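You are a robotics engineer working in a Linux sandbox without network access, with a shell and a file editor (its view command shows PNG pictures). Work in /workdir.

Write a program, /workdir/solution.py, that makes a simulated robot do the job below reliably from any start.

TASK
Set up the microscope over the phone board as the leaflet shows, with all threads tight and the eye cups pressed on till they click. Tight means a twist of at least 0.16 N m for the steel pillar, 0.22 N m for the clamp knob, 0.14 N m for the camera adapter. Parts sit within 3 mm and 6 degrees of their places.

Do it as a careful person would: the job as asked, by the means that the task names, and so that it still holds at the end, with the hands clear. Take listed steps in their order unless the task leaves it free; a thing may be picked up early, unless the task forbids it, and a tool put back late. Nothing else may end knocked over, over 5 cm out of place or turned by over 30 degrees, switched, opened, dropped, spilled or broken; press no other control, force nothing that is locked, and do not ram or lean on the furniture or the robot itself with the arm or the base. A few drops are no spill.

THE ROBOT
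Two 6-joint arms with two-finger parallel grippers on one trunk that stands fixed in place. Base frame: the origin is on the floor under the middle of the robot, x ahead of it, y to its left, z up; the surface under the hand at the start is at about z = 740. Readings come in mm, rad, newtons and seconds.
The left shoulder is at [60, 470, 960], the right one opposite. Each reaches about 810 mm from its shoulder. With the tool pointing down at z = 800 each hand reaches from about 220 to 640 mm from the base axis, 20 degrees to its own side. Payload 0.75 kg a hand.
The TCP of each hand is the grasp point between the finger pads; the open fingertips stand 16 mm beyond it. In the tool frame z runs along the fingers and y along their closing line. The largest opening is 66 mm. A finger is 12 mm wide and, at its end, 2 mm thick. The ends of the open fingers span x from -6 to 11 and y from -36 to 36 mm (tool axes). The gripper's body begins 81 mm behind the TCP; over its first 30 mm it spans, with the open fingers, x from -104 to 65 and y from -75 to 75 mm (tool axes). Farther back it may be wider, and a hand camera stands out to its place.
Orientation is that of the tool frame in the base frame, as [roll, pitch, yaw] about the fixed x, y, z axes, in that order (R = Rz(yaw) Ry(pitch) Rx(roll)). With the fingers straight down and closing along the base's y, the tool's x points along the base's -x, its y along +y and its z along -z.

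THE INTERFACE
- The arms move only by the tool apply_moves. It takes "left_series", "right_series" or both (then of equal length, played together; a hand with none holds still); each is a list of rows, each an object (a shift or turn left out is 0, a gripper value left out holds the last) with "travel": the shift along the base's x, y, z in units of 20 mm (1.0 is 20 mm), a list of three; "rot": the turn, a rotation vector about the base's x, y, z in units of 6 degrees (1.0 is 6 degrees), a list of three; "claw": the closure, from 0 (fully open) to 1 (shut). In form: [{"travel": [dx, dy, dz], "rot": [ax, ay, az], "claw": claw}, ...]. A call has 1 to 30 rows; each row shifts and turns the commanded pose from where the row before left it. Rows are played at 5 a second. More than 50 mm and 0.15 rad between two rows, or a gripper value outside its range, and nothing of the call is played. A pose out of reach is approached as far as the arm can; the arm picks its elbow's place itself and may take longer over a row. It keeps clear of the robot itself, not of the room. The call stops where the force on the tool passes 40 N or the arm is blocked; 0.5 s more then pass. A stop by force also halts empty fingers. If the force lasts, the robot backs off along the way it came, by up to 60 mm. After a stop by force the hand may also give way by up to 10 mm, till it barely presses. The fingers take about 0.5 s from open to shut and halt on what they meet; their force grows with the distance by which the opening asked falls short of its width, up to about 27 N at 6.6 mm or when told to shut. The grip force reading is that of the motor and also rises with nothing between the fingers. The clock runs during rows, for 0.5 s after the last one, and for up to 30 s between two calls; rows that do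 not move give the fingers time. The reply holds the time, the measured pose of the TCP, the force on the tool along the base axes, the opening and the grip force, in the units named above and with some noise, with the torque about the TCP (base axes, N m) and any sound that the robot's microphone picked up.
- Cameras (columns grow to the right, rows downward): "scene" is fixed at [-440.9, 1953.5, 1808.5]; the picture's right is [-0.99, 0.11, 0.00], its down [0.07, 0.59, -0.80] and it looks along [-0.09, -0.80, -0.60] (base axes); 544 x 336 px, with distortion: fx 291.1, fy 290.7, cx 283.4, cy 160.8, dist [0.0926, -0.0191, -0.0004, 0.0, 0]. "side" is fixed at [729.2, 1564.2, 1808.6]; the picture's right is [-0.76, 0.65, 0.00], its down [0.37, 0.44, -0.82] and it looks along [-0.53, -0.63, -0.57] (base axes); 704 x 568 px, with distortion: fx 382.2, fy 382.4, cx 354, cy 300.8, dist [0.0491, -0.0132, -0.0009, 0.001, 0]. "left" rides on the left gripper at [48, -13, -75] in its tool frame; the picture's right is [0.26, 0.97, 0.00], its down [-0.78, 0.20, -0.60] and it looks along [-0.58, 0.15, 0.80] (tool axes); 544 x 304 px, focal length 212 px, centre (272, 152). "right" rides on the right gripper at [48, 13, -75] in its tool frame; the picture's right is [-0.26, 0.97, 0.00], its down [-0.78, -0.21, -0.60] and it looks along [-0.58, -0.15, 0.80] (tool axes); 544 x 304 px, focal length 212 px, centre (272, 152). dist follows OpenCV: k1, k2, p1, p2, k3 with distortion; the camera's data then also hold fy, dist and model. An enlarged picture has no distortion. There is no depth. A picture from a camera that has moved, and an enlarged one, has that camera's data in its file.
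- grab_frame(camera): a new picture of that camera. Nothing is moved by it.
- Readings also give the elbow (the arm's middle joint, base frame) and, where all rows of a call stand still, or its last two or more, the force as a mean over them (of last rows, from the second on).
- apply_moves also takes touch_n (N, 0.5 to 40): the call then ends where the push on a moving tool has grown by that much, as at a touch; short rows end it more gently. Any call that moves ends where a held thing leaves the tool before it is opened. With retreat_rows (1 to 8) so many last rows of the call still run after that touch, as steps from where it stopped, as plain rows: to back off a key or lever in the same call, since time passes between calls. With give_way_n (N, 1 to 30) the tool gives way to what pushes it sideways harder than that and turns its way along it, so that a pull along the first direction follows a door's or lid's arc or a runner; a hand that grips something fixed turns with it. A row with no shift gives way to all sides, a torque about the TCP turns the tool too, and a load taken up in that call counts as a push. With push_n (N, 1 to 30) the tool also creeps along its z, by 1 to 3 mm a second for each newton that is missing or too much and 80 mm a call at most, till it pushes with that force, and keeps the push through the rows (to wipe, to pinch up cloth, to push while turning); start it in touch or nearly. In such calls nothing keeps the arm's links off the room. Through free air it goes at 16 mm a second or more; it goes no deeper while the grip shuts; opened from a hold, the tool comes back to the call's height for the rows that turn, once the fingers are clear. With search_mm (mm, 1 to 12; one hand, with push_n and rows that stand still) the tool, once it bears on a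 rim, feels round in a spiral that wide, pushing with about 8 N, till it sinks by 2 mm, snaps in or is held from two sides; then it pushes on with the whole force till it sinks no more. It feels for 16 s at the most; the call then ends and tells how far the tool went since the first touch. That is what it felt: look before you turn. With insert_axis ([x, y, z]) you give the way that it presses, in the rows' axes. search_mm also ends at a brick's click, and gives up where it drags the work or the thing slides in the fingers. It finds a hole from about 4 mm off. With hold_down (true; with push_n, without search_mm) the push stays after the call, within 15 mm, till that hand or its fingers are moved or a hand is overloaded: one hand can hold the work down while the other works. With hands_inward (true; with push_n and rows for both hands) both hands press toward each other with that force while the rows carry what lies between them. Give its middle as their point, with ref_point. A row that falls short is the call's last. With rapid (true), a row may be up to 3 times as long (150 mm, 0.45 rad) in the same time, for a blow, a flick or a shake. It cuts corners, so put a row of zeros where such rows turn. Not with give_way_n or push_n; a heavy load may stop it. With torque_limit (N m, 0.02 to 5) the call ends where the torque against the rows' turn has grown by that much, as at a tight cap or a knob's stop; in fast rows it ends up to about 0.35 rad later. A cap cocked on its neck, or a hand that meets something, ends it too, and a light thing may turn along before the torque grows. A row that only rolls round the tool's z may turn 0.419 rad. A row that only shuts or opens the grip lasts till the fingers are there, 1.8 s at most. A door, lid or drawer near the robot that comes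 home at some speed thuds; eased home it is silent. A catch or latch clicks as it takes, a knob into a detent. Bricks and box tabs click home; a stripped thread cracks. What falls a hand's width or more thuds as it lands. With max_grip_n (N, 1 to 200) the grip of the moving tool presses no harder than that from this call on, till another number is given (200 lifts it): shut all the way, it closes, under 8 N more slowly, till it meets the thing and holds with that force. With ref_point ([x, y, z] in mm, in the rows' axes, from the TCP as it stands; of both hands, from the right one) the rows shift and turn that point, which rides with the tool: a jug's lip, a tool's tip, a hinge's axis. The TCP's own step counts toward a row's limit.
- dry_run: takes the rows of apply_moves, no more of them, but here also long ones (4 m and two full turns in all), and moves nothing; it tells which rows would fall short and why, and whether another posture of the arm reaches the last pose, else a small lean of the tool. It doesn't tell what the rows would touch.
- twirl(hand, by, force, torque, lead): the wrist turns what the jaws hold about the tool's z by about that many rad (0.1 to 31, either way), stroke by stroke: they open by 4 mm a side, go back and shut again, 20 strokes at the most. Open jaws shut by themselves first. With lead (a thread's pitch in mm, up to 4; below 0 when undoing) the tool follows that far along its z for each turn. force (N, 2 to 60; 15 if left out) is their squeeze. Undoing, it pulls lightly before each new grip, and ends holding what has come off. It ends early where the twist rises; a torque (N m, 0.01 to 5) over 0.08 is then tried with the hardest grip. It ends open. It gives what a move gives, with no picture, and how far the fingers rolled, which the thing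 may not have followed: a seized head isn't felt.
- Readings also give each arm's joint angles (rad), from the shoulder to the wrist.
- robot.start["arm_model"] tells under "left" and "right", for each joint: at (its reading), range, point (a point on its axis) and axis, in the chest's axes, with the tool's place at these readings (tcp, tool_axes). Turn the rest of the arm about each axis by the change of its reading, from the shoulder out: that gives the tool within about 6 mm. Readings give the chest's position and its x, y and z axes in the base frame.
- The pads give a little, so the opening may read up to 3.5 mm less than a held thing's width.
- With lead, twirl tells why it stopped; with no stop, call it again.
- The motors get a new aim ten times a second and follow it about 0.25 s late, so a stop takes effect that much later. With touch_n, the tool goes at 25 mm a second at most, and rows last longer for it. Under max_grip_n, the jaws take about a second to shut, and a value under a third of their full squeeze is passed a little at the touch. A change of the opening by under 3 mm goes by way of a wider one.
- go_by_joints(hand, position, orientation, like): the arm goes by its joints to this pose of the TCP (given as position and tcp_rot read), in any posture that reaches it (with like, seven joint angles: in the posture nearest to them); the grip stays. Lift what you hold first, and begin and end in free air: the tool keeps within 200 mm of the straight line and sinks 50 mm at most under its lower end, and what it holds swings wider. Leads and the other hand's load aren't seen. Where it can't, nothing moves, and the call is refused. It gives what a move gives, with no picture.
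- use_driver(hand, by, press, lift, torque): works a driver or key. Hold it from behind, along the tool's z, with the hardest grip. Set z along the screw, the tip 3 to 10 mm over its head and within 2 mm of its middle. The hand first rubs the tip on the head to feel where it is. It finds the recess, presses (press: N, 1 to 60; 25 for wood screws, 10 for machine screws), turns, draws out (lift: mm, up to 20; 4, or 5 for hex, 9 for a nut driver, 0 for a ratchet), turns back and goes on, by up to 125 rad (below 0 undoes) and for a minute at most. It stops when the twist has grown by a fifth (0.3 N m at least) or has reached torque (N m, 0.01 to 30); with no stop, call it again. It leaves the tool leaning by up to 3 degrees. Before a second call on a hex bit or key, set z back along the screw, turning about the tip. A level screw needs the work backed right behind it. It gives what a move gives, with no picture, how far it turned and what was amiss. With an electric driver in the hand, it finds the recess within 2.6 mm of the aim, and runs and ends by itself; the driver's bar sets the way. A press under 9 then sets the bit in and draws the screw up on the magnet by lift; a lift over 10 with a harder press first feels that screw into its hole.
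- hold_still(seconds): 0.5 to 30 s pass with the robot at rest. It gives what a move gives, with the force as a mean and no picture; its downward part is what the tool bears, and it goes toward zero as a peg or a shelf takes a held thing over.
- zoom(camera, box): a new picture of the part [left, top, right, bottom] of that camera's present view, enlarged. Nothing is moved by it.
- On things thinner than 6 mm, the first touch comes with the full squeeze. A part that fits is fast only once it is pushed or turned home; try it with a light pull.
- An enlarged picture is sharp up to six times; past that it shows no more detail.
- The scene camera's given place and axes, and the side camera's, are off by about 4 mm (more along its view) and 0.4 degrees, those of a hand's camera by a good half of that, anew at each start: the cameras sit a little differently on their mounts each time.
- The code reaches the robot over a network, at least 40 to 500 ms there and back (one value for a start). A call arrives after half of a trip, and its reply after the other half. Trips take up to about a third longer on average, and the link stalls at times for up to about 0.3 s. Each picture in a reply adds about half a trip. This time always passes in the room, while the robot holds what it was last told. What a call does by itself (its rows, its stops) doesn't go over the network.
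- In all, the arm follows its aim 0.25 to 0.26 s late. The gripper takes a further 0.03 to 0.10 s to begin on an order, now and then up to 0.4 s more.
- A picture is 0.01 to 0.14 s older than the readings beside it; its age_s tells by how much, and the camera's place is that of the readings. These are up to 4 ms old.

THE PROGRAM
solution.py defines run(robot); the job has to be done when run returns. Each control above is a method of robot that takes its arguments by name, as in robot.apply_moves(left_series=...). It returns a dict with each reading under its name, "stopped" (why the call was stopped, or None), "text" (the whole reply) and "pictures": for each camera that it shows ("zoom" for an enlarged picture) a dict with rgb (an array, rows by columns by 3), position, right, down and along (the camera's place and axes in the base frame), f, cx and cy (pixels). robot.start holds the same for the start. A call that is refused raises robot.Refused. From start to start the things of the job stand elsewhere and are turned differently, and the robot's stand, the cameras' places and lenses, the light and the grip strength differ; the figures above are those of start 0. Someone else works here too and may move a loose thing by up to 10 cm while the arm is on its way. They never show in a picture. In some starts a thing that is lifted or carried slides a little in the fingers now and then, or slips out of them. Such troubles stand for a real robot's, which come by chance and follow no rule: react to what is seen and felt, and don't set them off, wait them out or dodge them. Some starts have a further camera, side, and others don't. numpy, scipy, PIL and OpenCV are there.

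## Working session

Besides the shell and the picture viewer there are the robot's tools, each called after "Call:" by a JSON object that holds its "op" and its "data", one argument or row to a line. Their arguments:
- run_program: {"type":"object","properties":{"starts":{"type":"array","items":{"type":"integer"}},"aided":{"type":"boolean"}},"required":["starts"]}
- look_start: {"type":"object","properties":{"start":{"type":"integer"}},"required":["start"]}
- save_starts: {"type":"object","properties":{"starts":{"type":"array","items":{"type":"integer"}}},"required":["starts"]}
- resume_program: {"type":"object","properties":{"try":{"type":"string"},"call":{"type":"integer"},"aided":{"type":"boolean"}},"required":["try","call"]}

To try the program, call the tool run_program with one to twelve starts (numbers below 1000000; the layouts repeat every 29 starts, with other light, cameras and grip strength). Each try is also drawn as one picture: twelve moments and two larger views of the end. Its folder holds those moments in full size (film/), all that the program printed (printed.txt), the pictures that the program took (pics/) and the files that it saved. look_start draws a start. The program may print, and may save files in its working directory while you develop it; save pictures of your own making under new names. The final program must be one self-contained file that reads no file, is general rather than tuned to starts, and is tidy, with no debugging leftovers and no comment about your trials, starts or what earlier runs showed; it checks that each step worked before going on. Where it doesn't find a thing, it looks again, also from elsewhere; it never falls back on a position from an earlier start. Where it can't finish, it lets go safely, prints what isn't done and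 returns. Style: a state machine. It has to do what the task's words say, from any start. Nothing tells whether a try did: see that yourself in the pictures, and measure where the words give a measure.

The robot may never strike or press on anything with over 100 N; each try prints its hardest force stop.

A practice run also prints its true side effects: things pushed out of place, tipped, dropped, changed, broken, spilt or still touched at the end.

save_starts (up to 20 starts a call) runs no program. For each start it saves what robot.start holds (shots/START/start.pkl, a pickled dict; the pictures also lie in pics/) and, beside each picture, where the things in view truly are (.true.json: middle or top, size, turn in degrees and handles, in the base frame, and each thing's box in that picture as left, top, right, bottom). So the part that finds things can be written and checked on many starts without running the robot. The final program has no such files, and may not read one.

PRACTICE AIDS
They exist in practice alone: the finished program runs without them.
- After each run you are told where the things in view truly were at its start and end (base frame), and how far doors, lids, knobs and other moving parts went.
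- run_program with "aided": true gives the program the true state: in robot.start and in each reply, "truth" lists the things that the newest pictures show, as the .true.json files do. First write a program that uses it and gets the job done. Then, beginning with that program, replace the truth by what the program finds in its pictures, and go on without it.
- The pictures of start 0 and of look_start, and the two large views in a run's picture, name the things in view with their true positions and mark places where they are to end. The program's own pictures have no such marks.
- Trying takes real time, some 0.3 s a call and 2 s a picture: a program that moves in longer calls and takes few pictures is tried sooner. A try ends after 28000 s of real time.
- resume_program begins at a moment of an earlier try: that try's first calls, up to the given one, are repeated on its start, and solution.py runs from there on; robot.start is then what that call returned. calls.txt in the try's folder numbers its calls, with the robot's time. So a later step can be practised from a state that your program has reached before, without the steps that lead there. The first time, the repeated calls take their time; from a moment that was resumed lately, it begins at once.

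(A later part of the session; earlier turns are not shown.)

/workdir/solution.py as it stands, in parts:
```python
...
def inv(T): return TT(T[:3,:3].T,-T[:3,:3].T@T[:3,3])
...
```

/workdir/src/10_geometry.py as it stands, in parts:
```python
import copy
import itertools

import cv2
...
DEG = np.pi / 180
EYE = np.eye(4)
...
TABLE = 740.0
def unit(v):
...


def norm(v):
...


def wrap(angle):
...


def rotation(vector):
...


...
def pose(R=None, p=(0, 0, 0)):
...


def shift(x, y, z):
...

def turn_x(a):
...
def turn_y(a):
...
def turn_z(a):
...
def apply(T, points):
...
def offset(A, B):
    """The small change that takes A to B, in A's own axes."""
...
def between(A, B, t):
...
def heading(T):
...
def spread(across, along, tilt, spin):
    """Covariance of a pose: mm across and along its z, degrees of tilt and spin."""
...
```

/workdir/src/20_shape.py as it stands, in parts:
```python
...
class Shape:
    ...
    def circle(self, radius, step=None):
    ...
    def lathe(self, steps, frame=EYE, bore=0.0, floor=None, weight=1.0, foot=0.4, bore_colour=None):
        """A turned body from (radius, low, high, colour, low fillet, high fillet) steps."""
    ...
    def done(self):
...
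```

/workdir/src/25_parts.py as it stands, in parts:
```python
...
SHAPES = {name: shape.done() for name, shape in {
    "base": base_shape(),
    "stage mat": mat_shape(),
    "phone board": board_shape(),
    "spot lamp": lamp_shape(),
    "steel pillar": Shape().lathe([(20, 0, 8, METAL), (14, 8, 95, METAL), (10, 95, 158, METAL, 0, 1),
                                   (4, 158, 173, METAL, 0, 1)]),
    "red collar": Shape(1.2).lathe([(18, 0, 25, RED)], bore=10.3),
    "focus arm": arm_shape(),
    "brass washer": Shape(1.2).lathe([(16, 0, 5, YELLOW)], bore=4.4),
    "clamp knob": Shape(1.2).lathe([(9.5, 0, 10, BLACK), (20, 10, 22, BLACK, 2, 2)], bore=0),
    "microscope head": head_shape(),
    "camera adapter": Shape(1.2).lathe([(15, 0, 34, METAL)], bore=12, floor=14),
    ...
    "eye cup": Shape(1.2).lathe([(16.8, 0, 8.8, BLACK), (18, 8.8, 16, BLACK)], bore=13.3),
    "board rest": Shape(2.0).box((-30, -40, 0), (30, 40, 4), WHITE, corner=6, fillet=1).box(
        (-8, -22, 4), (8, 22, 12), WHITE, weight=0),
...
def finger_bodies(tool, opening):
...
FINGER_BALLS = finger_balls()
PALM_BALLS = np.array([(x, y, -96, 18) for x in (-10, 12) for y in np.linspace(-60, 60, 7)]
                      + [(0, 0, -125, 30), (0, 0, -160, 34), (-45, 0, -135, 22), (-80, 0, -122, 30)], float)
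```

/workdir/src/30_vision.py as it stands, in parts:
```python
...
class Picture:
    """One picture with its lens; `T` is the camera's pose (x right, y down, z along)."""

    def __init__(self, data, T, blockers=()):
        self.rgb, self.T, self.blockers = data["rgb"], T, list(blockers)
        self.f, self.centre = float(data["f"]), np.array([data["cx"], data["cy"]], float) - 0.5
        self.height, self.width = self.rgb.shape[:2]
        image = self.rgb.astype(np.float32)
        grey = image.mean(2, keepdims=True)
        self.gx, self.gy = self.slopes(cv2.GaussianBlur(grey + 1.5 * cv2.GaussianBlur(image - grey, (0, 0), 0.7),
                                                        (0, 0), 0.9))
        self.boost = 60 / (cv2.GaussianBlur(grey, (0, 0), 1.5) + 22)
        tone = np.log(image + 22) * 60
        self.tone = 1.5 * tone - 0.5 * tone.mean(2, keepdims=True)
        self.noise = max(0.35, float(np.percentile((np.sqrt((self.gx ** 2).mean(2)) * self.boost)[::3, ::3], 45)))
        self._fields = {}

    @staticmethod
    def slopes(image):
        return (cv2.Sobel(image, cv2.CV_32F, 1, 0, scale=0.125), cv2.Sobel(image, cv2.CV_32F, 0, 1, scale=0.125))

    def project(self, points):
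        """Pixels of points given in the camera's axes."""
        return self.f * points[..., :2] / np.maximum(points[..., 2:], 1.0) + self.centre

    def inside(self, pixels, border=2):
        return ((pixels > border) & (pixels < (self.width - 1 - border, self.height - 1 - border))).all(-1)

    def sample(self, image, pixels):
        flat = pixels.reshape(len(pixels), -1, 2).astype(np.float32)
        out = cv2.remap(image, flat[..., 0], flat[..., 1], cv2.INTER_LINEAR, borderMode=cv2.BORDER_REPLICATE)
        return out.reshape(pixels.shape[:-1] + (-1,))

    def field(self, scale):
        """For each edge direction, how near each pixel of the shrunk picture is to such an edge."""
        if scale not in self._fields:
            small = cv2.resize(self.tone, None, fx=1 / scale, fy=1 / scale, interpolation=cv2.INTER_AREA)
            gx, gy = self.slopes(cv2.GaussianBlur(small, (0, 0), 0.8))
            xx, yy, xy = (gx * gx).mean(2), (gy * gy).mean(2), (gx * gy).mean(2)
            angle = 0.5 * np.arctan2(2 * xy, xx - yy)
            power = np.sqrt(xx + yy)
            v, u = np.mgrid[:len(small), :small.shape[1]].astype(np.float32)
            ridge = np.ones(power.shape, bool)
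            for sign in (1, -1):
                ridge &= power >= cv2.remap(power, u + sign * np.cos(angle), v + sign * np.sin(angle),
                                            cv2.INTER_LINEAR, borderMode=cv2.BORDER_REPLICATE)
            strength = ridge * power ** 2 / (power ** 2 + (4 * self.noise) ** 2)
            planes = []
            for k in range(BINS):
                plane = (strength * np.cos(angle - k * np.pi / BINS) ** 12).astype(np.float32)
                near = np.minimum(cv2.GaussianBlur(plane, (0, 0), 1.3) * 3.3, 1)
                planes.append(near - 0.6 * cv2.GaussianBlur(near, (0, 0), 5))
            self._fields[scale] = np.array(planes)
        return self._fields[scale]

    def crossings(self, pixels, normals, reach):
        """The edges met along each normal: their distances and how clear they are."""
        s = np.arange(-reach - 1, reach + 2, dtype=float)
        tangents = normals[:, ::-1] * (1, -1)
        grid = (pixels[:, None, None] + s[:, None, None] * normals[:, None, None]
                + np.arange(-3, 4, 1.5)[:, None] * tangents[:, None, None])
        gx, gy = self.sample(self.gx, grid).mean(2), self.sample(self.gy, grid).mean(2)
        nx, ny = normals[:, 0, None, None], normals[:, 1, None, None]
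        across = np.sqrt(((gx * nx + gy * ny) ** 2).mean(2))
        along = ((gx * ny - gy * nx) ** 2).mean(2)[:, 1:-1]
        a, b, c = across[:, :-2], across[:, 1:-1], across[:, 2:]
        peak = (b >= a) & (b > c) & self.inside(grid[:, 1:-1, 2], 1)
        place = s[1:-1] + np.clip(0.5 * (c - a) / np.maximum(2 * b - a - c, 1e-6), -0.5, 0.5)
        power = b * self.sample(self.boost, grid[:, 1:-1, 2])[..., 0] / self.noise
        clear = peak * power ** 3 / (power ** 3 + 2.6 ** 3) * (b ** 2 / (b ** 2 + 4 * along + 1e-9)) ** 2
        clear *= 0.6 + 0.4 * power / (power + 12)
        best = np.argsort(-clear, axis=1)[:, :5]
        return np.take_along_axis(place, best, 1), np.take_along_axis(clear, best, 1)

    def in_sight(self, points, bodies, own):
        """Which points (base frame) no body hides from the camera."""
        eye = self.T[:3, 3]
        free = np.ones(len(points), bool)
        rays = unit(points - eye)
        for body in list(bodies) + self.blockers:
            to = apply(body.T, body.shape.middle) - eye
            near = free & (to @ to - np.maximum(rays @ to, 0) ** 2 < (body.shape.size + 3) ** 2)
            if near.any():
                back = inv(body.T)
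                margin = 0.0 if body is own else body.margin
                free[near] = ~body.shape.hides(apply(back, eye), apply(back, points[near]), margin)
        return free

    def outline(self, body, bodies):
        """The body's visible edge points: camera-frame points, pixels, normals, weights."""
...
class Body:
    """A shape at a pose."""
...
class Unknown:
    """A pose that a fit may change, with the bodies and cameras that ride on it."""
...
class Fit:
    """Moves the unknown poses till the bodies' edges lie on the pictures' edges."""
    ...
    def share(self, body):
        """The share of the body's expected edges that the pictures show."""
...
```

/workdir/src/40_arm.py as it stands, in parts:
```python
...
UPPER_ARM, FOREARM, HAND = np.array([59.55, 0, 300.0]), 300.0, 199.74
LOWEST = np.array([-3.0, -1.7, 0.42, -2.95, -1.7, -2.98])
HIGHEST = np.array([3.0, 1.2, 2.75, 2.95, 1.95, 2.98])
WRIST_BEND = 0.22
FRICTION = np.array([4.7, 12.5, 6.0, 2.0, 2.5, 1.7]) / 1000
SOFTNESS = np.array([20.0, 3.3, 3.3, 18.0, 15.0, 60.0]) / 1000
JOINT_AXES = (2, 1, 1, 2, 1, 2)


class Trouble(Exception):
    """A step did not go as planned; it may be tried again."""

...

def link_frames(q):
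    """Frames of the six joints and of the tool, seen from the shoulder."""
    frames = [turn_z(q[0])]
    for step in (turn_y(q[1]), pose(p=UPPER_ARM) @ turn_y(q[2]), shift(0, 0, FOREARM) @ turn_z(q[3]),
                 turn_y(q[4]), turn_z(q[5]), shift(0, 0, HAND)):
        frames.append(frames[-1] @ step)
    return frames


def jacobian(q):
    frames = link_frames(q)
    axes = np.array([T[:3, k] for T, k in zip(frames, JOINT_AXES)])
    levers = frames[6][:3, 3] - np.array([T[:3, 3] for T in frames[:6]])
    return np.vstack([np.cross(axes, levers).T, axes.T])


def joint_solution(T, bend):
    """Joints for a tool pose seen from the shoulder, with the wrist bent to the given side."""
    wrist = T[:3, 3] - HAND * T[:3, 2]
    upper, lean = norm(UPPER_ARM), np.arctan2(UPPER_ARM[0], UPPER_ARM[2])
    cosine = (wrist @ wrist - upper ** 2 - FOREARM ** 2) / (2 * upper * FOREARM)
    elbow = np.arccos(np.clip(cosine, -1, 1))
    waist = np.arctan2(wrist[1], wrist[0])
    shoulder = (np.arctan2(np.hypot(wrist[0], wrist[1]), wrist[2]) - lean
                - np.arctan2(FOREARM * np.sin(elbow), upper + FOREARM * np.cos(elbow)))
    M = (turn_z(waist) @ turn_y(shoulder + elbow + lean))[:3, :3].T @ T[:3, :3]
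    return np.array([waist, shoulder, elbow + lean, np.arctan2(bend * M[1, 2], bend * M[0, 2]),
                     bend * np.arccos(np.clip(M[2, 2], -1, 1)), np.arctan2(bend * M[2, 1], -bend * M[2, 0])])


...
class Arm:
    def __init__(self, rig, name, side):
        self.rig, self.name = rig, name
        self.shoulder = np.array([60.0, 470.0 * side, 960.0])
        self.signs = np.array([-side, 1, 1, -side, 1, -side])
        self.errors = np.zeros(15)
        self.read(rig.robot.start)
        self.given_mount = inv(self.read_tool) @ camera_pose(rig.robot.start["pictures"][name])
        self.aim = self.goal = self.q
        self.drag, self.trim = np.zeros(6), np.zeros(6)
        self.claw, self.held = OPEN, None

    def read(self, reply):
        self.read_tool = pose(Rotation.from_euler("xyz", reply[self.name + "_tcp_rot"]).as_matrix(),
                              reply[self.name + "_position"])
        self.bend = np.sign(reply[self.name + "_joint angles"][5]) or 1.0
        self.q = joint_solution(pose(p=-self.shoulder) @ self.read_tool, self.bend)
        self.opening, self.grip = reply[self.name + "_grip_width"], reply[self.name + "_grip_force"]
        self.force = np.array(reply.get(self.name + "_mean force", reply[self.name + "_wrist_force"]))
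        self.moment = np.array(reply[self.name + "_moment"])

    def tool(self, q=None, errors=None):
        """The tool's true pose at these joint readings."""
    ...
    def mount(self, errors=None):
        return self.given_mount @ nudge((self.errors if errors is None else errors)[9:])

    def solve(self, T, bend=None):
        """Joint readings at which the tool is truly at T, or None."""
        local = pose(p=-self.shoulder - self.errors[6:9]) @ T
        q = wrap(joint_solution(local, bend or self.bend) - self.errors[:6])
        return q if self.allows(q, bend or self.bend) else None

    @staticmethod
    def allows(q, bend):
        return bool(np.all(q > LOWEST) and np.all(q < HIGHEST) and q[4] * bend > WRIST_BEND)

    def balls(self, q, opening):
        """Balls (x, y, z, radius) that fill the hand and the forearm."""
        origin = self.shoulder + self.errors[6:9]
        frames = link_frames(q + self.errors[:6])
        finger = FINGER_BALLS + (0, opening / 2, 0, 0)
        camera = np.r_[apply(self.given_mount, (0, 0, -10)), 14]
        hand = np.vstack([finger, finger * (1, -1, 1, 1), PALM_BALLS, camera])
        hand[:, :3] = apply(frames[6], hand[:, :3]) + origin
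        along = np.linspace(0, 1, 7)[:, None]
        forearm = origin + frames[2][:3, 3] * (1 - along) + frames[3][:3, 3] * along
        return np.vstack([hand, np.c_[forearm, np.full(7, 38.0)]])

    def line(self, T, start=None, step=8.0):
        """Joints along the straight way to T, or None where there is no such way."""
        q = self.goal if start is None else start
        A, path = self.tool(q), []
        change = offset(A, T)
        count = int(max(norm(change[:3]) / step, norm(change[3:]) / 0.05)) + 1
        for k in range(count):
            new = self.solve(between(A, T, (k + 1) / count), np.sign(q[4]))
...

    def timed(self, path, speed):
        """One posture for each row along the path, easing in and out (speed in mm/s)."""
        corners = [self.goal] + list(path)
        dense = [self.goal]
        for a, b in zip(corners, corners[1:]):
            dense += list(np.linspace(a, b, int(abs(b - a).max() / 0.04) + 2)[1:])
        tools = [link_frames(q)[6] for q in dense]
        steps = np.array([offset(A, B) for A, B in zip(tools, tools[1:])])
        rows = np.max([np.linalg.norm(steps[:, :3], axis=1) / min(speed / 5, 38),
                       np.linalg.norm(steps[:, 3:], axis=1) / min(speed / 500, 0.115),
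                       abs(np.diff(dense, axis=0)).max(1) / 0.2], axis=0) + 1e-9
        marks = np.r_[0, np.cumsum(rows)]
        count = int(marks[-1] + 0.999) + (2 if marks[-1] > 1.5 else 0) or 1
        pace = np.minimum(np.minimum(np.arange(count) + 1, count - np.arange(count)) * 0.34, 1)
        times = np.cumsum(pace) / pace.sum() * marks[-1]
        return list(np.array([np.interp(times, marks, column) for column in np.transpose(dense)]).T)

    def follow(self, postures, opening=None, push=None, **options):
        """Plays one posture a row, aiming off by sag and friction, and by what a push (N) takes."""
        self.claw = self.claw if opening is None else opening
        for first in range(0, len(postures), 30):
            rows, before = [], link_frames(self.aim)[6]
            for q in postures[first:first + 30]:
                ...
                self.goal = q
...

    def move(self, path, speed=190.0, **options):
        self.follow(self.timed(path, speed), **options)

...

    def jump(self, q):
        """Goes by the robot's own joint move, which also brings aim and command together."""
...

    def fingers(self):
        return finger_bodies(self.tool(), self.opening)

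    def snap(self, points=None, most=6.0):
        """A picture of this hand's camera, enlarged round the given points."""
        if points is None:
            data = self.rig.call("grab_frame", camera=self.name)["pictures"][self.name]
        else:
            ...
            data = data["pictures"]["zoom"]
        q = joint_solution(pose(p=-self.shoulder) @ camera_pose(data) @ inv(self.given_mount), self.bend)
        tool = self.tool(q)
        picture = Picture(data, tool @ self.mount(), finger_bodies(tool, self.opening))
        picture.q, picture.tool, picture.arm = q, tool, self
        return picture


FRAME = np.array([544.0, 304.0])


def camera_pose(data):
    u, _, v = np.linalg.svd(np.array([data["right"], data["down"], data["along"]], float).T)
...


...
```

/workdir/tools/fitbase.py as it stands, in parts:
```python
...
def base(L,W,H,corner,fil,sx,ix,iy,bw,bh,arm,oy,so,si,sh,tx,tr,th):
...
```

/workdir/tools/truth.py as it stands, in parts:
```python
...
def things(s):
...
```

View /tmp/m.png

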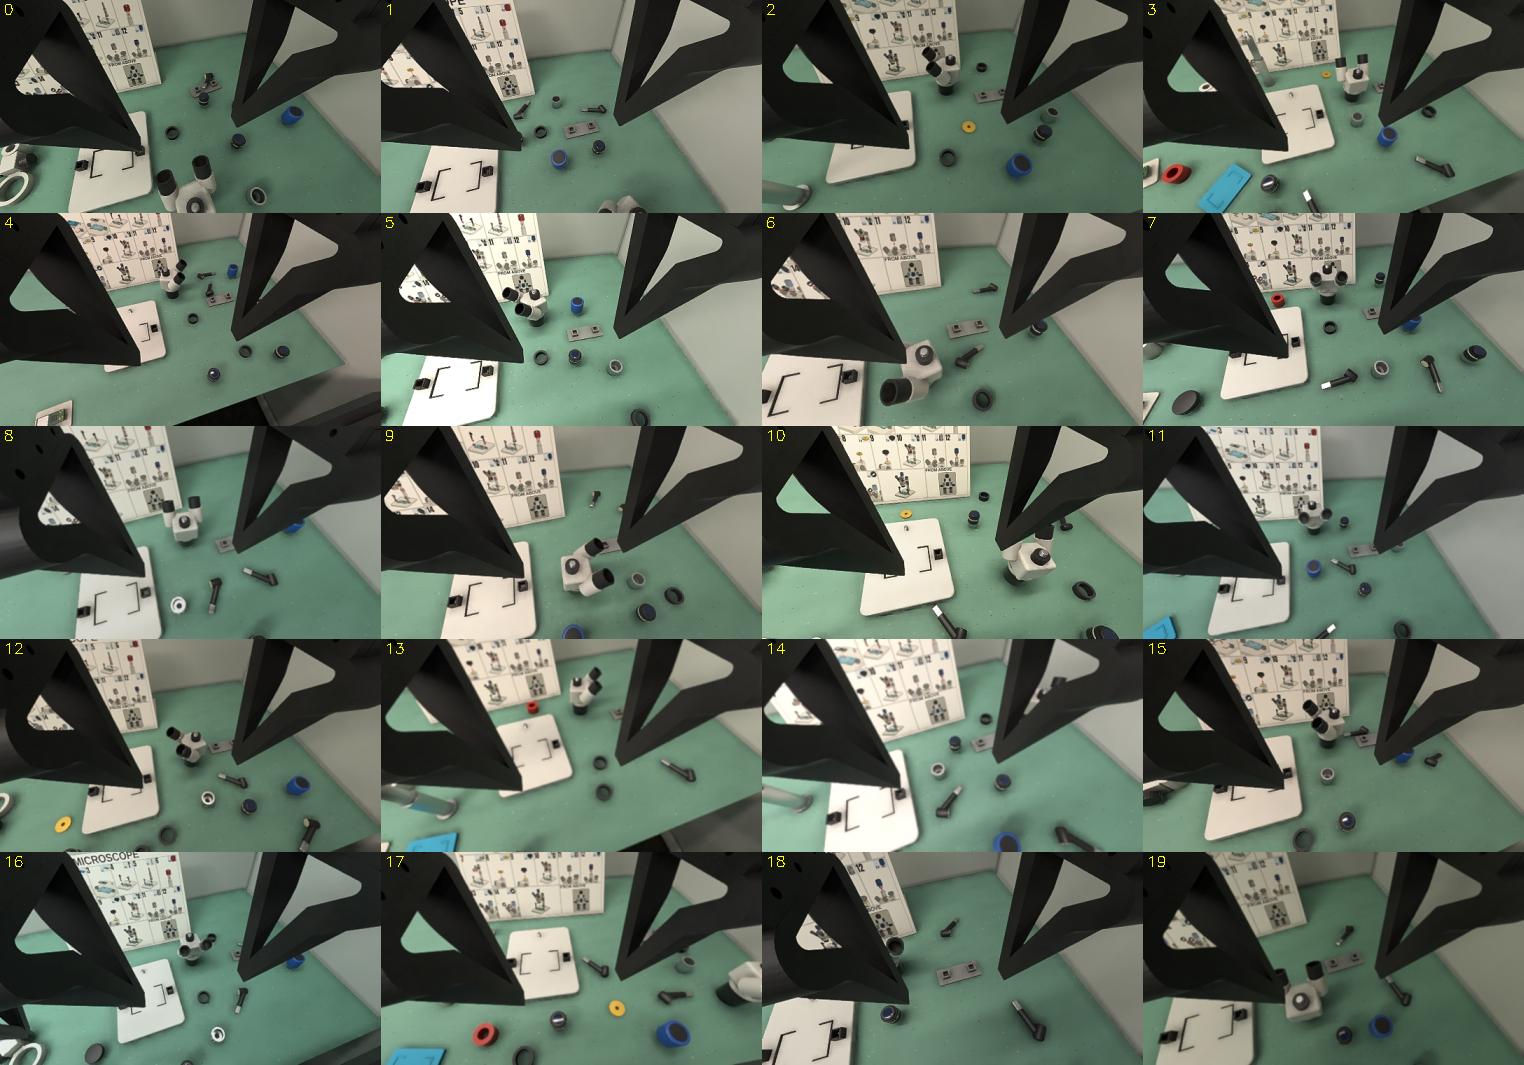

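```bash
cd /workdir; df -h . | tail -1; free -g | head -2; ls runs/012_start15/pics | head -5; head -5 runs/012_start15/calls.txt | cut -c1-200
python - <<'E'
import re
s=open('src/40_arm.py').read()
old=s[s.index('def link_frames'):s.index('def jacobian')]
new='''def link_frames(q):
    """Frames of the six joints and of the tool, seen from the shoulder (q may hold many postures)."""
    steps = np.tile(LINKS, q.shape[:-1] + (1, 1, 1))
    cos, sin = np.cos(q), np.sin(q)
    for k, axis in enumerate(JOINT_AXES):
        i, j = (axis + 1) % 3, (axis + 2) % 3
        steps[..., k, i, i] = steps[..., k, j, j] = cos[..., k]
        steps[..., k, j, i], steps[..., k, i, j] = sin[..., k], -sin[..., k]
    return list(itertools.accumulate((steps[..., k, :, :] for k in range(7)), np.matmul))


'''
s=s.replace(old,new)
s=s.replace("JOINT_AXES = (2, 1, 1, 2, 1, 2)\n","JOINT_AXES = (2, 1, 1, 2, 1, 2)\nLINKS = np.array([EYE, EYE, pose(p=UPPER_ARM), shift(0, 0, FOREARM), EYE, EYE, shift(0, 0, HAND)])\nLEVERS = np.array([600.0, 600.0, 450.0, 150.0, 220.0, 90.0])\nFRAME = np.array([544.0, 304.0])\n")
s=s.replace("FRAME = np.array([544.0, 304.0])\n\n\ndef camera_pose","def camera_pose")
old=s[s.index('def joint_solution'):s.index('def sag')]
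new='''def joint_solution(T):
    """Joints for one or many tool poses seen from the shoulder, with the wrist bent forward."""
    wrist = T[..., :3, 3] - HAND * T[..., :3, 2]
    x, y, z = wrist[..., 0], wrist[..., 1], wrist[..., 2]
    upper, lean = norm(UPPER_ARM), np.arctan2(UPPER_ARM[0], UPPER_ARM[2])
    elbow = np.arccos(np.clip((x * x + y * y + z * z - upper ** 2 - FOREARM ** 2) / (2 * upper * FOREARM), -1, 1))
    q = np.zeros(T.shape[:-2] + (6,))
    q[..., 0], q[..., 2] = np.arctan2(y, x), elbow + lean
    q[..., 1] = (np.arctan2(np.hypot(x, y), z) - lean
                 - np.arctan2(FOREARM * np.sin(elbow), upper + FOREARM * np.cos(elbow)))
    M = np.swapaxes(link_frames(q)[2][..., :3, :3], -1, -2) @ T[..., :3, :3]
    q[..., 3] = np.arctan2(M[..., 1, 2], M[..., 0, 2])
    q[..., 4] = np.arccos(np.clip(M[..., 2, 2], -1, 1))
    q[..., 5] = np.arctan2(M[..., 2, 1], -M[..., 2, 0])
    return q


def leeway(q):
    """How far each posture is from the nearest joint limit or singular pose, in rad."""
    return np.minimum(q - LOWEST, HIGHEST - q).min(-1)


'''
s=s.replace(old,new)
s=s.replace("LOWEST = np.array([-3.0, -1.7, 0.42, -2.95, -1.7, -2.98])","LOWEST = np.array([-3.0, -1.7, 0.42, -2.95, 0.22, -2.98])").replace("WRIST_BEND = 0.22\n","")
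s=s.replace('''        self.bend = np.sign(reply[self.name + "_joint angles"][5]) or 1.0
''','').replace("self.read_tool, self.bend)","self.read_tool)").replace("inv(self.given_mount), self.bend)","inv(self.given_mount))")
old=s[s.index('    def solve'):s.index('    def timed')]
new='''    def solve(self, T):
        """Joint readings at which the tool is truly at T."""
        return wrap(joint_solution(pose(p=-self.shoulder - self.errors[6:9]) @ T) - self.errors[:6])

    def balls(self, postures, opening, load=None):
        """For each posture, balls (x, y, z, radius) that fill the hand, its load and the forearm."""
        frames = link_frames(postures + self.errors[:6])
        finger = FINGER_BALLS + (0, opening / 2, 0, 0)
        hand = [finger, finger * (1, -1, 1, 1), PALM_BALLS, np.r_[apply(self.given_mount, (0, 0, -10)), 17]]
        hand = np.vstack(hand + ([] if load is None else [load]))
        groups = [(frames[6], hand), (frames[2], FOREARM_BALLS)]
        middles = [b[:, :3] @ np.swapaxes(T[:, :3, :3], 1, 2) + T[:, None, :3, 3] for T, b in groups]
        radii = np.r_[hand[:, 3], FOREARM_BALLS[:, 3]]
        return np.concatenate(middles, 1) + self.shoulder + self.errors[6:9], radii

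    def line(self, A, B, step=8.0):
        """Joints along the straight way from A to B, or None where there is no such way."""
        change = offset(A, B)
        count = int(max(norm(change[:3]) / step, norm(change[3:]) / 0.05)) + 2
        path = self.solve(np.array([between(A, B, t) for t in np.linspace(0, 1, count)]))
        return path if leeway(path).min() > -0.06 and abs(np.diff(path, axis=0)).max() < 0.5 else None

'''
s=s.replace(old,new)
old=s[s.index('    def timed'):s.index('    def follow')]
new='''    @staticmethod
    def timed(path, speed):
        """One posture for each row along the path, easing in and out (speed in mm/s)."""
        dense = np.vstack([path[0]] + [np.linspace(a, b, int(abs(b - a).max() / 0.04) + 2)[1:]
                                       for a, b in zip(path, path[1:])])
        tools = link_frames(dense)[6]
        turns = Rotation.from_matrix(tools[1:, :3, :3] @ np.swapaxes(tools[:-1, :3, :3], 1, 2)).magnitude()
        rows = np.max([np.linalg.norm(np.diff(tools[:, :3, 3], axis=0), axis=1) / min(speed / 5, 38),
                       turns / min(speed / 500, 0.115), abs(np.diff(dense, axis=0)).max(1) / 0.2], axis=0) + 1e-9
        marks = np.r_[0, np.cumsum(rows)]
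        count = int(marks[-1] + 1) + (2 if marks[-1] > 1.5 else 0)
        pace = np.minimum(np.minimum(np.arange(count) + 1, count - np.arange(count)) * 0.34, 1)
        times = np.cumsum(pace) / pace.sum() * marks[-1]
        return list(np.array([np.interp(times, marks, column) for column in dense.T]).T)

'''
s=s.replace(old,new)
old=s[s.index('    def move('):s.index('    def jump')]
new='''    def travel(self, corners, speed=190.0, **options):
        corners = [self.goal] + list(corners)
        self.follow([q for pair in zip(corners, corners[1:]) for q in self.timed(pair, speed)], **options)

    def slide(self, T, speed=60.0, **options):
        path = self.line(self.tool(self.goal), T)
        if path is None:
            raise Trouble(f"the {self.name} arm cannot go straight on")
        self.follow(self.timed(path, speed), **options)

    def settle(self, T, miss, limit, tries=4):
        """Corrects the aim till miss(tool) is under the limit."""
        target = self.solve(T)
        for _ in range(tries):
            if miss(self.tool()) < limit:
                break
            self.trim = np.clip(self.trim + 0.6 * (self.goal - self.q), -0.05, 0.05)
            self.goal = self.q
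            self.follow([target])
        return miss(self.tool())

'''
s=s.replace(old,new)
s=s.replace('''    def fingers(self):
        return finger_bodies(self.tool(), self.opening)

''','')
s=s.replace('''        tool = self.tool(q)
        picture = Picture(data, tool @ self.mount(), finger_bodies(tool, self.opening))
        picture.q, picture.tool, picture.arm = q, tool, self
''','''        picture = Picture(data, self.tool(q) @ self.mount(), finger_bodies(inv(self.mount()), self.opening))
        picture.q, picture.tool = q, self.tool(q)
''')
open('src/40_arm.py','w').write(s)
s=open('src/25_parts.py').read()
s+="FOREARM_BALLS = np.array([(0, 0, z, 42) for z in np.linspace(0, 300, 7)])\n"
open('src/25_parts.py','w').write(s)
s=open('src/30_vision.py').read()
s=s.replace('''"""One picture with its lens; `T` is the camera's pose (x right, y down, z along)."""''','''"""One picture with its lens. `T` is the camera's pose (x right, y down, z along), and
    `blockers` are the bodies that ride with the camera, given in its axes."""''')
s=s.replace("for body in list(bodies) + self.blockers:","for body in list(bodies) + [Body(b.shape, self.T @ b.T, b.margin) for b in self.blockers]:")
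open('src/30_vision.py','w').write(s)
E
cat > src/50_scene.py <<'E'


# --------------------------------------------------------------------------
# The scene: what stands where, and ways through it
# --------------------------------------------------------------------------

class Thing(Body):
    """A part of the kit or another known thing; `host` is what it has been mounted on."""

    def __init__(self, name, T):
        super().__init__(SHAPES[name], T)
        self.name, self.host = name, None


def block(low, high, T=EYE):
    """A space that the arms keep out of."""
    return Body(Shape(1e4).box(low, high, GREY).done(), T)


class Scene:
    FAR = 50.0

    def __init__(self):
        self.things, self.blocks = [], []
        self.trunk = block((-300, -560, 0), (185, 560, 835))
        self.random = np.random.default_rng(1)

    def gaps(self, middles, radii, bodies):
        """For each row of balls, the least distance to the bodies."""
        gaps = np.full(middles.shape[:-1], self.FAR)
        radii = np.broadcast_to(radii, gaps.shape)
        for body in bodies:
            near = ((middles - apply(body.T, body.shape.middle)) ** 2).sum(-1) < (body.shape.size + radii + gaps) ** 2
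            if near.any():
                distance = body.shape.distance(apply(inv(body.T), middles[near]))
                gaps[near] = np.minimum(gaps[near], distance - radii[near])
        return gaps.min(-1)

    def obstacles(self, *without):
        return [self.trunk] + self.blocks + [t for t in self.things if not any(t is w for w in without)]

    def room(self, arm, postures, opening=None):
        """For each posture, the free space round the arm and what it holds."""
        load = arm.held and arm.held.balls()
        middles, radii = arm.balls(np.atleast_2d(postures), arm.opening if opening is None else opening, load)
        above = (middles[..., 2] - radii).min(-1) - TABLE
        return np.minimum(above, self.gaps(middles, radii, self.obstacles(arm.held and arm.held.thing)))

    def route(self, arm, target, opening=None, margin=22.0):
        """Corners of a free way in joint space from where the arm is to the target."""
        start, opening = arm.goal, max(arm.opening, opening or 0)
        ends = np.array([start, target])
        tight = self.room(arm, ends, opening) - 1.5

        def length(a, b):
            return np.linalg.norm((a - b) * LEVERS, axis=-1)

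        def free(a, b):
            way = np.linspace(a, b, int(length(a, b) / 12) + 2)
            need = np.minimum((tight + 0.12 * length(way[:, None], ends)).min(1), margin)
            return all((self.room(arm, way[part], opening) > need[part]).all()
                       for part in (slice(2, None, 6), slice(None)) if len(way[part]))

        def near(q, reach):
            ways = q + reach * (self.random.normal(size=(14, 6)) * (0.4, 0.4, 0.5, 0.5, 0.5, 0.5) + (0, -0.7, 0, 0, 0, 0))
            return [v for v in np.clip(ways, LOWEST + 0.05, HIGHEST - 0.05) if free(q, v)]

        if free(start, target):
            return [target]
        firsts, lasts, tried = [start], [target], {(0, 0)}
        for reach in (0.15, 0.3, 0.5, 0.8, 0.3, 1.1):
            firsts, lasts = firsts + near(start, reach), lasts + near(target, reach)
            pairs = sorted(set(itertools.product(range(len(firsts)), range(len(lasts)))) - tried,
                           key=lambda p: (length(start, firsts[p[0]]) + length(firsts[p[0]], lasts[p[1]])
                                          + length(lasts[p[1]], target)))
            for i, j in pairs[::max(1, len(pairs) // 40)]:
                tried.add((i, j))
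                if free(firsts[i], lasts[j]):
                    return [firsts[i]] * (i > 0) + [lasts[j]] * (j > 0) + [target]
        raise Trouble(f"there is no free way for the {arm.name} arm")

    def go(self, arm, target, opening=None, speed=190.0):
        arm.travel(self.route(arm, target, opening), speed, opening=opening)

    def viewpoints(self, arm, point, near, far, opening, margin=25.0, count=1500, slant=50 * DEG):
        """Free postures from which the hand's camera has the point clear of the fingers."""
        draw = self.random.uniform
        lean, azimuth, roll = slant * np.sqrt(draw(0, 1, count)), draw(-np.pi, np.pi, count), draw(-np.pi, np.pi, count)
        turns = Rotation.from_euler("ZYZ", np.c_[azimuth, np.pi - lean, roll])
        cameras = np.tile(EYE, (count, 1, 1))
        cameras[:, :3, :3] = turns.as_matrix()
        cameras[:, :3, 3] = point - cameras[:, :3, 2] * draw(near, far, (count, 1))
        postures = arm.solve(cameras @ turn_x(-22 * DEG) @ inv(arm.mount()))
        postures = postures[(leeway(postures) > 0.15) & (abs(postures[:, 3]) < 1.9) & (postures[:, 4] < 1.7)]
        return postures[self.room(arm, postures, opening) > margin] if len(postures) else postures
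E
cat > src/55_calibration.py <<'E'


# --------------------------------------------------------------------------
# Calibration: the readings are off by degrees, so each arm learns its errors
# from views of the fixed base
# --------------------------------------------------------------------------

class Calibration:
    ARM_SPREAD = np.r_[0.015, 0.015, 0.025, 0.06, 0.06, 0.06, [4.0] * 3, [2.0] * 3, [0.3 * DEG] * 3]
    SCATTER = spread(0.35, 0.35, 0.12, 0.12)

    def __init__(self, rig, base):
        self.arms, self.base, self.first_guess, self.views = rig.arms, base, base.T, []
        self.prior = np.r_[self.ARM_SPREAD, self.ARM_SPREAD, 30.0, 30.0, 8 * DEG]
        self.state, self.cov = np.zeros(33), np.diag(self.prior ** 2)

    def base_pose(self, state):
        return self.first_guess @ shift(*state[30:32], 0) @ turn_z(state[32])

    def camera(self, arm, q, state):
        """The camera's pose as seen from the base."""
        errors = state[15 * self.arms.index(arm):][:15]
        return inv(self.base_pose(state)) @ arm.tool(q, errors) @ arm.mount(errors)

    def slope(self, arm, q):
        """How the camera's pose, in its own axes, follows the unknown errors."""
        back, J = inv(self.camera(arm, q, self.state)), np.zeros((6, 33))
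        for k in np.r_[15 * self.arms.index(arm) + np.arange(15), 30:33]:
            D = (back @ self.camera(arm, q, self.state + 1e-5 * np.eye(33)[k]) - EYE) / 1e-5
            J[:, k] = np.r_[D[:3, 3], D[2, 1], D[0, 2], D[1, 0]]
        return J

    def doubt(self, arm, q):
        """Covariance of the camera's pose at this posture."""
        J = self.slope(arm, q)
        return J @ self.cov @ J.T + self.SCATTER

    def learn(self, arm, picture, others=()):
        """Fits the camera to the base in the picture; tells whether that gave a good view."""
        fit = Fit([picture], [self.base], [Unknown(picture.T, 2 * self.doubt(arm, picture.q), [picture])], others)
        fit.run(4)
        note("learn", arm.name, fit.share(self.base), fit.surprise, fit=fit)  # DEV
        if fit.share(self.base) < 0.5:
            return False
        cov = np.linalg.inv(fit.seen + 1e-4 * np.eye(6)) + self.SCATTER
        self.views.append((arm, picture.q, inv(self.base.T) @ picture.T, np.linalg.inv(cov)))
        for _ in range(4):
            info, pull = np.diag(self.prior ** -2), -self.state / self.prior ** 2
            for seer, q, seen, weight in self.views:
                miss, J = offset(self.camera(seer, q, self.state), seen), self.slope(seer, q)
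                weight = weight / (1 + miss @ weight @ miss / 25) ** (0.0 if _ < 2 else 1.0)
                info, pull = info + J.T @ weight @ J, pull + J.T @ weight @ miss
            self.cov = np.linalg.inv(info)
            self.state = self.state + self.cov @ pull
        self.base.T = self.base_pose(self.state)
        for k, each in enumerate(self.arms):
            each.errors = self.state[15 * k:15 * k + 15]
        return True

    def most_telling(self, arm, postures):
        """The posture whose view would teach the most, without going far for it."""
        def gain(q):
            return np.linalg.slogdet(self.doubt(arm, q))[1] - norm((q - arm.goal) * LEVERS) / 500
        return max(postures[:25], key=gain)
E
cat > build.py <<'E'
"""build.py final | build.py dev BODY.py [state.pkl]"""
import sys,glob,re,base64,zlib
src=''.join(open(f).read() for f in sorted(glob.glob('/workdir/src/*.py')))
if sys.argv[1]=='final':
    out=''.join(l for l in src.splitlines(True) if not l.rstrip().endswith('# DEV'))
else:
    out=src+'\n\n'+open('/workdir/tools/harness.py').read()
    if len(sys.argv)>3: out+='\nSTATE=%r\n'%base64.b64encode(zlib.compress(open(sys.argv[3],'rb').read())).decode()
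    out+='\n'+open(sys.argv[2]).read()
compile(out,'solution.py','exec'); open('/workdir/solution.py','w').write(out); print(len(out.splitlines()),'lines')
E
cat > tools/harness.py <<'E'
# ---------------------------------------------------------------- development harness
import pickle, time, zlib, base64, io, traceback, hashlib
np.set_printoptions(precision=2, suppress=True, linewidth=200)
class Dev:
    robot = None; count = 0; t0 = time.process_time(); shots = 0; quiet = False; dir = ''
def overlay(fit, text=''):
    ims = []
    for pic in fit.pictures[:4]:
        im = (255 * (pic.rgb[..., ::-1] / 255.) ** 0.7).astype(np.uint8)
        for b in fit.bodies:
            x, px, n, w, _ = pic.outline(b, fit.solids)
            if len(x) == 0: continue
            pl, cl = pic.crossings(px, n, 3); hit = (cl * np.exp(-0.5 * (pl / 1.2) ** 2)).max(1)
            for p, h in zip(px, hit):
                cv2.circle(im, tuple(np.round(p * 16).astype(int).tolist()), 12, (0, 255, 0) if h > 0.35 else (0, 0, 255), -1, cv2.LINE_AA, 4)
        ims.append(im[::-1, ::-1].copy())
    im = np.vstack(ims); cv2.putText(im, text[:70], (3, 14), 0, 0.45, (0, 255, 255), 1)
    return im
def fmt(a):
    if isinstance(a, (float, np.floating)): return '%.2f' % a
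    return str(a).replace('\n', ' ')
def note(*args, fit=None):
    text = ' '.join(fmt(a) for a in args)
    tag = ''
    if fit is not None and not Dev.quiet:
        Dev.shots += 1; tag = 'f%03d ' % Dev.shots
        cv2.imwrite(Dev.dir + 'f%03d.jpg' % Dev.shots, overlay(fit, tag + text), [cv2.IMWRITE_JPEG_QUALITY, 88])
    with open(Dev.dir + 'notes.txt', 'a') as f:
        f.write('[%d %.0fs cpu%.0f] %s%s\n' % (Dev.count, Dev.robot.time if Dev.robot else 0, time.process_time() - Dev.t0, tag, text))
class Logged:
    def __init__(self, robot):
        self._r, self.Refused, self.start, self.time, self.truth = robot, robot.Refused, robot.start, 0, []
        Dev.robot = self; self._log('start', {}, robot.start)
    def _log(self, name, kw, r):
        if isinstance(r, dict):
            self.time = r.get('time_s', self.time); self.truth = r.get('truth', self.truth)
            r = dict(r); r['pictures'] = {k: {**p, 'rgb': hashlib.md5(np.ascontiguousarray(p['rgb'])).hexdigest()} for k, p in r.get('pictures', {}).items()}
        with open(Dev.dir + 'calls.pkl', 'ab') as f: pickle.dump((name, kw, r), f)
    def __getattr__(self, name):
        def call(**kw):
            Dev.count += 1
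            try: r = getattr(self._r, name)(**kw)
            except self.Refused as e:
                self._log(name, kw, str(e)); note('REFUSED', name, str(e)[:200]); raise
            self._log(name, kw, r)
            known = ('time_s', 'position', 'tcp_rot', 'force', 'moment', 'grip_width', 'joint angles', 'elbow', 'chest axes', 'joints allow')
            odd = [l for l in r['text'].split('\n') if not any(k in l.split(':')[0] for k in known)]
            if name not in ('zoom', 'grab_frame') and (odd or r['stopped']): note('REPLY', name, r['stopped'], ' | '.join(odd)[:400])
            return r
        return call
class Packer(pickle.Pickler):
    def persistent_id(self, o):
        if isinstance(o, Logged): return 'robot'
        if isinstance(o, Shape):
            for k, s in SHAPES.items():
                if s is o: return 'shape:' + k
        if isinstance(o, Picture): return 'none'
        if isinstance(o, type) and globals().get(o.__name__) is o and o.__module__ == Dev.__module__: return 'class:' + o.__name__
class Unpacker(pickle.Unpickler):
    def persistent_load(self, k):
        if k == 'robot': return Dev.robot
        if k == 'none': return None
        return SHAPES[k[6:]] if k.startswith('shape:') else globals()[k[6:]]
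def checkpoint(state, tag):
    with open(Dev.dir + 'state_%04d_%s.pkl' % (Dev.count, tag.replace(' ', '_')), 'wb') as f: Packer(f).dump((Dev.count, state))
def restore(data=None):
    Dev.count, state = Unpacker(io.BytesIO(data or zlib.decompress(base64.b64decode(STATE)))).load()
    return state
def run(robot):
    try: main(Logged(robot))
    except Exception: note(traceback.format_exc()); print(traceback.format_exc()[-600:])
E
```

```text
/dev/vda        252G  1.8G   80G   3% /
               total        used        free      shared  buff/cache   available
Mem:               3           0           3           0           0           3
000_left.json
000_left.png
000_right.json
000_right.png
000_scene.json
1 1.6 s go_by_joints
2 2.6 s go_by_joints
3 4.9 s apply_moves
4 5.1 s zoom
5 7.3 s apply_moves
```

```bash
cd /workdir; python - <<'E'
s=open('src/30_vision.py').read()
old=s[s.index("        image = self.rgb.astype(np.float32)\n"):s.index("    @staticmethod\n    def slopes")]
new='''        self._fields = {}

    @functools.cached_property
    def relief(self):
        """The picture's slopes along x and y, and the factor that gives them in units of its noise."""
        image = self.rgb.astype(np.float32)
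        grey = image.mean(2, keepdims=True)
        gx, gy = self.slopes(cv2.GaussianBlur(grey + 1.5 * cv2.GaussianBlur(image - grey, (0, 0), 0.7), (0, 0), 0.9))
        boost = 60 / (cv2.GaussianBlur(grey, (0, 0), 1.5) + 22)
        noise = max(0.35, float(np.percentile(np.sqrt((gx[::3, ::3] ** 2).mean(2)) * boost[::3, ::3], 45)))
        return gx, gy, boost / noise, noise

    def forget(self):
        """Frees the memory that the edge fits took."""
        self._fields = {}
        self.__dict__.pop("relief", None)

'''
s=s.replace(old,new)
s=s.replace('''            small = cv2.resize(self.tone, None, fx=1 / scale, fy=1 / scale, interpolation=cv2.INTER_AREA)
            gx, gy = self.slopes(cv2.GaussianBlur(small, (0, 0), 0.8))
''','''            tone = np.log(self.rgb.astype(np.float32) + 22) * 60
            small = cv2.resize(tone, None, fx=1 / scale, fy=1 / scale, interpolation=cv2.INTER_AREA)
            gx, gy = self.slopes(cv2.GaussianBlur(1.5 * small - 0.5 * small.mean(2, keepdims=True), (0, 0), 0.8))
''').replace("(4 * self.noise) ** 2","(4 * self.relief[3]) ** 2")
s=s.replace("        gx, gy = self.sample(self.gx, grid).mean(2), self.sample(self.gy, grid).mean(2)\n","        gx, gy = (self.sample(slope, grid).mean(2) for slope in self.relief[:2])\n")
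s=s.replace("b * self.sample(self.boost, grid[:, 1:-1, 2])[..., 0] / self.noise","b * self.sample(self.relief[2], grid[:, 1:-1, 2])[..., 0]")
s=s.replace('''    def inside(self''','''    def pixels(self, points):
        """Pixels of points given in the base frame."""
        return self.project(apply(inv(self.T), points))

    def rays(self, step):
        """Lines of sight (base axes) through the middles of cells of so many pixels."""
        v, u = np.mgrid[:self.height // step, :self.width // step]
        flat = ((np.stack([u, v], -1) + 0.5) * step - 0.5 - self.centre) / self.f
        return unit(np.concatenate([flat, np.ones(u.shape + (1,))], -1)) @ self.T[:3, :3].T

    def inside(self''')
open('src/30_vision.py','w').write(s)
s=open('src/10_geometry.py').read()
s=s.replace("import copy\nimport itertools\n","import functools\nimport itertools\n")
open('src/10_geometry.py','w').write(s)
E
cat > src/60_survey.py <<'E'


# --------------------------------------------------------------------------
# Finding things on the table
# --------------------------------------------------------------------------

def table_grid(step, low=(195, -720), high=(775, 500)):
    x, y = np.meshgrid(np.arange(low[0], high[0], step), np.arange(low[1], high[1], step), indexing="ij")
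    return np.stack([x, y, np.full(x.shape, TABLE)], -1)


def tones(rgb):
    """Brightness, redness and blueness on a log scale."""
    v = np.log(rgb.astype(np.float32) + 8)
    return np.stack([v.mean(-1), v[..., 0] - v[..., 1], v[..., 2] - v[..., 1]], -1)


def table_tone(picture):
    cells = table_grid(8, (280, -450), (600, 350)).reshape(-1, 3)
    pixels = picture.pixels(cells)
    good = picture.inside(pixels) & picture.in_sight(cells, [], None)
    return np.median(picture.sample(tones(picture.rgb), pixels[good][:, None]), axis=(0, 1))


def find_base(picture):
    """Poses at which a bright plate of the base's size lies on plain table, best first."""
    t = tones(picture.rgb) - table_tone(picture)
    look = np.where(np.hypot(t[..., 1], t[..., 2]) < 0.12, -1.0, np.where(t[..., 0] > 0.15, 1.0, 0)).astype(np.float32)
    cells = table_grid(5) + (0, 0, PLATE)
    pixels = picture.pixels(cells)
    seen = picture.inside(pixels) & picture.in_sight(cells.reshape(-1, 3), [], None).reshape(cells.shape[:2])
    top = picture.sample(look, pixels)[..., 0] * seen
    score = sum(w * cv2.boxFilter(top, -1, size, normalize=False, borderType=cv2.BORDER_CONSTANT)
                for w, size in ((2.5, (33, 43)), (-1.5, (45, 55))))
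    found = []
    for _ in range(3):
        i, j = np.unravel_index(score.argmax(), score.shape)
        found.append(shift(*cells[i, j, :2], TABLE))
        score[max(i - 14, 0):i + 15, max(j - 14, 0):j + 15] = -np.inf
    return found
E
cat > /tmp/body.py <<'E'
def truth_things(truth):
    out=[]
    for t in truth:
        name={'parts board':'board rest'}.get(t['name'],t['name'])
        c=np.array(t['centre']); yaw=t['yaw']*DEG
        th=Thing(name,shift(c[0],c[1],t['foot_top_z'][0])); th.truth=t; out.append(th)
    return out
def main(robot):
    rig=Rig(robot); scene=Scene(); R,L=rig.right,rig.left; views=[]
    def keep(tag,arm,p): views.append(dict(tag=tag,arm=arm.name,q=p.q,f=p.f,centre=p.centre,opening=arm.opening,rgb=cv2.imencode('.png',p.rgb)[1],claw=arm.claw))
    scene.blocks=[block((185,-900,700),(900,900,915)),block((620,-900,700),(900,900,1030))]
    down=turn_y(np.pi)
    for a,y in((L,430),(R,-430)):
        a.park=a.solve(shift(300,y,1080)@down); a.jump(a.park if a is L else a.q)
    scene.go(R,R.solve(shift(440,-110,1040)@turn_y(np.pi+0.1)),opening=0)
    p=R.snap(); keep('first',R,p)
    best=None
    for T in find_base(p):
        b=Thing('base',T); f=Fit([p],[b],[Unknown(T,spread(8,12,3,3),[b])]); e=f.run(); note('base',T[:3,3],b.T[:3,3],e,f.share(b),fit=f)
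        if best is None or e>best[0]: best=(e,b,T)
    base=best[1]; base.T=shift(*base.T[:2,3],TABLE); cal=Calibration(rig,base); cal.learn(R,p)
    scene.blocks[1]=block((base.T[0,3]+200,-900,700),(1000,900,1030))
    corners=lambda t,m=0: apply(t.T,list(itertools.product(*zip(t.shape.low-m,t.shape.high+m))))
    cells=table_grid(25).reshape(-1,3); cover=np.zeros(len(cells))
    for arm,n in((R,6),(L,5)):
        for k in range(n):
            qs=scene.viewpoints(arm,base.T[:3,3],230,380,0,margin=20,count=4000,slant=55*DEG)
            q=cal.most_telling(arm,qs); scene.go(arm,q,opening=0)
            p=arm.snap(corners(base,15)); keep('cal',arm,p); cal.learn(arm,p)
            note(len(qs),arm.errors[:6]/DEG,arm.errors[6:12],arm.errors[12:]/DEG,'base',base.T[:3,3],heading(base.T)/DEG,'track',(arm.q-arm.goal)*1000)
        sd=np.sqrt(np.diag(cal.cov)); note('sd',sd[15*rig.arms.index(arm):][:15]*np.r_[[57]*6,[1]*6,[57]*3],sd[30:])
        for pt in ([(330,-420),(600,-430),(600,-130),(310,-100)] if arm is R else [(590,130),(560,360),(310,300),(330,80)]):
            qs=scene.viewpoints(arm,np.r_[pt,TABLE],330,400,0,margin=20,count=4000,slant=40*DEG)
            q=min(qs,key=lambda q: norm((q-arm.goal)*LEVERS)+1500*(1+(arm.tool(q)@arm.mount())[2,2])); scene.go(arm,q,opening=0)
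            for u in (0,272):
                for v in (0,152):
                    d=rig.call('zoom',camera=arm.name,box=[u,v,u+272,v+152])['pictures']['zoom']
                    p=Picture(d,EYE); p.q=joint_solution(pose(p=-arm.shoulder)@camera_pose(d)@inv(arm.given_mount)); keep('survey',arm,p)
        scene.go(arm,arm.park)
    scene.things=truth_things(robot.start['truth'])
    for t in scene.things:
        h=t.truth['foot_top_z'][1]-TABLE; r=np.hypot(*t.truth['size'][:2])/2 if t.name!='spot lamp' else 45
        t.real=t.shape; t.shape=Shape(10).lathe([(r,0,h,GREY)]).done(); t.T[2,3]=TABLE
    scene.things.append(base); bx,by=base.T[:2,3]
    scene.blocks=[block((0,-400,0),(300,400,300),shift(bx+150,by,TABLE)@turn_y(15*DEG)),block((0,by-700,700),(900,by-560,1500)),block((0,by+520,700),(900,by+900,850))]
    for arm in rig.arms:
        for t in scene.things[:-1]:
            if (t.T[1,3]>by+100)!=(arm is L): continue
            mid=np.array(t.truth['centre'],float); size=max(t.truth['size'])
            done=[]
            for k in range(7 if t.name in('microscope head',) else 4 if t.name in ('focus arm','spot lamp','steel pillar','phone board') else 2):
                qs=scene.viewpoints(arm,mid,max(110,size*1.3),max(150,size*1.8),0,margin=15,count=5000,slant=75*DEG)
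                if not len(qs): continue
                dirs=unit((arm.tool(qs)@arm.mount())[:,:3,3]-mid)
                i=np.argmax([min([norm(d-e) for e in done]+[2])-0.6*d[2]*(k%2==0) for d in dirs]); done.append(dirs[i])
                try: scene.go(arm,qs[i],opening=0)
                except Trouble as e: note('trouble',e); continue
                p=arm.snap(mid+0.62*size*np.array(list(itertools.product((-1,1),repeat=3)))*0.75); keep(t.truth,arm,p)
        scene.go(arm,arm.park)
    pickle.dump(dict(views=views,errors={a.name:a.errors for a in rig.arms},mount={a.name:a.given_mount for a in rig.arms},base=base.T,truth=robot.start['truth']),open('data.pkl','wb'))
E
python build.py dev /tmp/body.py; cp /tmp/body.py tools/body_collect.py
cat > tools/fake.py <<'E'
"""dry logic test: a kinematic robot that returns the start picture"""
import sys,pickle,os; sys.path.insert(0,'/workdir'); sys.path.insert(0,'/workdir/tools')
import numpy as np, solution as S
from truth import things
class Fake:
    class Refused(Exception): pass
    def __init__(s,n):
        s.start=pickle.load(open(f'/workdir/shots/{n}/start.pkl','rb')); s.start['truth']=things(n); s.r=dict(s.start)
        s.T={h:S.pose(S.Rotation.from_euler('xyz',s.r[h+'_tcp_rot']).as_matrix(),s.r[h+'_position']) for h in('left','right')}
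        s.m={h:S.inv(s.T[h])@S.camera_pose(s.start['pictures'][h]) for h in s.T}
    def reply(s):
        for h,T in s.T.items(): s.r[h+'_position']=T[:3,3].tolist(); s.r[h+'_tcp_rot']=S.Rotation.from_matrix(T[:3,:3]).as_euler('xyz').tolist()
        return dict(s.r,pictures={},text='')
    def go_by_joints(s,hand,position,orientation,like): s.T[hand]=S.pose(S.Rotation.from_euler('xyz',orientation).as_matrix(),position); return s.reply()
    def apply_moves(s,**k):
        for h in s.T:
            for r in k.get(h+'_series',[]):
                assert np.linalg.norm(r['travel'])*20<50 and np.linalg.norm(r['rot'])*6*S.DEG<0.15,r
                s.T[h]=S.pose(S.rotation(np.array(r['rot'])*6*S.DEG)@s.T[h][:3,:3],s.T[h][:3,3]+20*np.array(r['travel'])); s.r[h+'_grip_width']=66*(1-r['claw']); s.r['time_s']+=0.2
        return s.reply()
    def pic(s,h):
        C=s.T[h]@s.m[h]; return dict(s.start['pictures'][h],position=C[:3,3],right=C[:3,0],down=C[:3,1],along=C[:3,2])
    def grab_frame(s,camera): return dict(stopped=None,text='',pictures={camera:s.pic(camera)})
    def zoom(s,camera,box): return dict(stopped=None,text='',pictures={'zoom':s.pic(camera)})
os.makedirs('/tmp/fake',exist_ok=True); os.chdir('/tmp/fake'); os.system('rm -f *'); S.run(Fake(int(sys.argv[1]))); os.system('tail -n 12 notes.txt | cut -c1-250')
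E
time python tools/fake.py 3
```

```text
1350 lines
[177 356s cpu24] REPLY apply_moves None 
[178 359s cpu24] REPLY apply_moves None 
[180 365s cpu25] REPLY apply_moves None 
[181 368s cpu25] REPLY apply_moves None 
[183 374s cpu25] REPLY apply_moves None 
[184 379s cpu25] REPLY apply_moves None 
[186 385s cpu25] REPLY apply_moves None 
[187 391s cpu25] REPLY apply_moves None 
[188 391s cpu25] REPLY apply_moves None 
[190 397s cpu26] REPLY apply_moves None 
[191 400s cpu26] REPLY apply_moves None 
[193 403s cpu26] REPLY apply_moves None 
real	0m15.724s
user	0m26.141s
sys	0m0.407s
```

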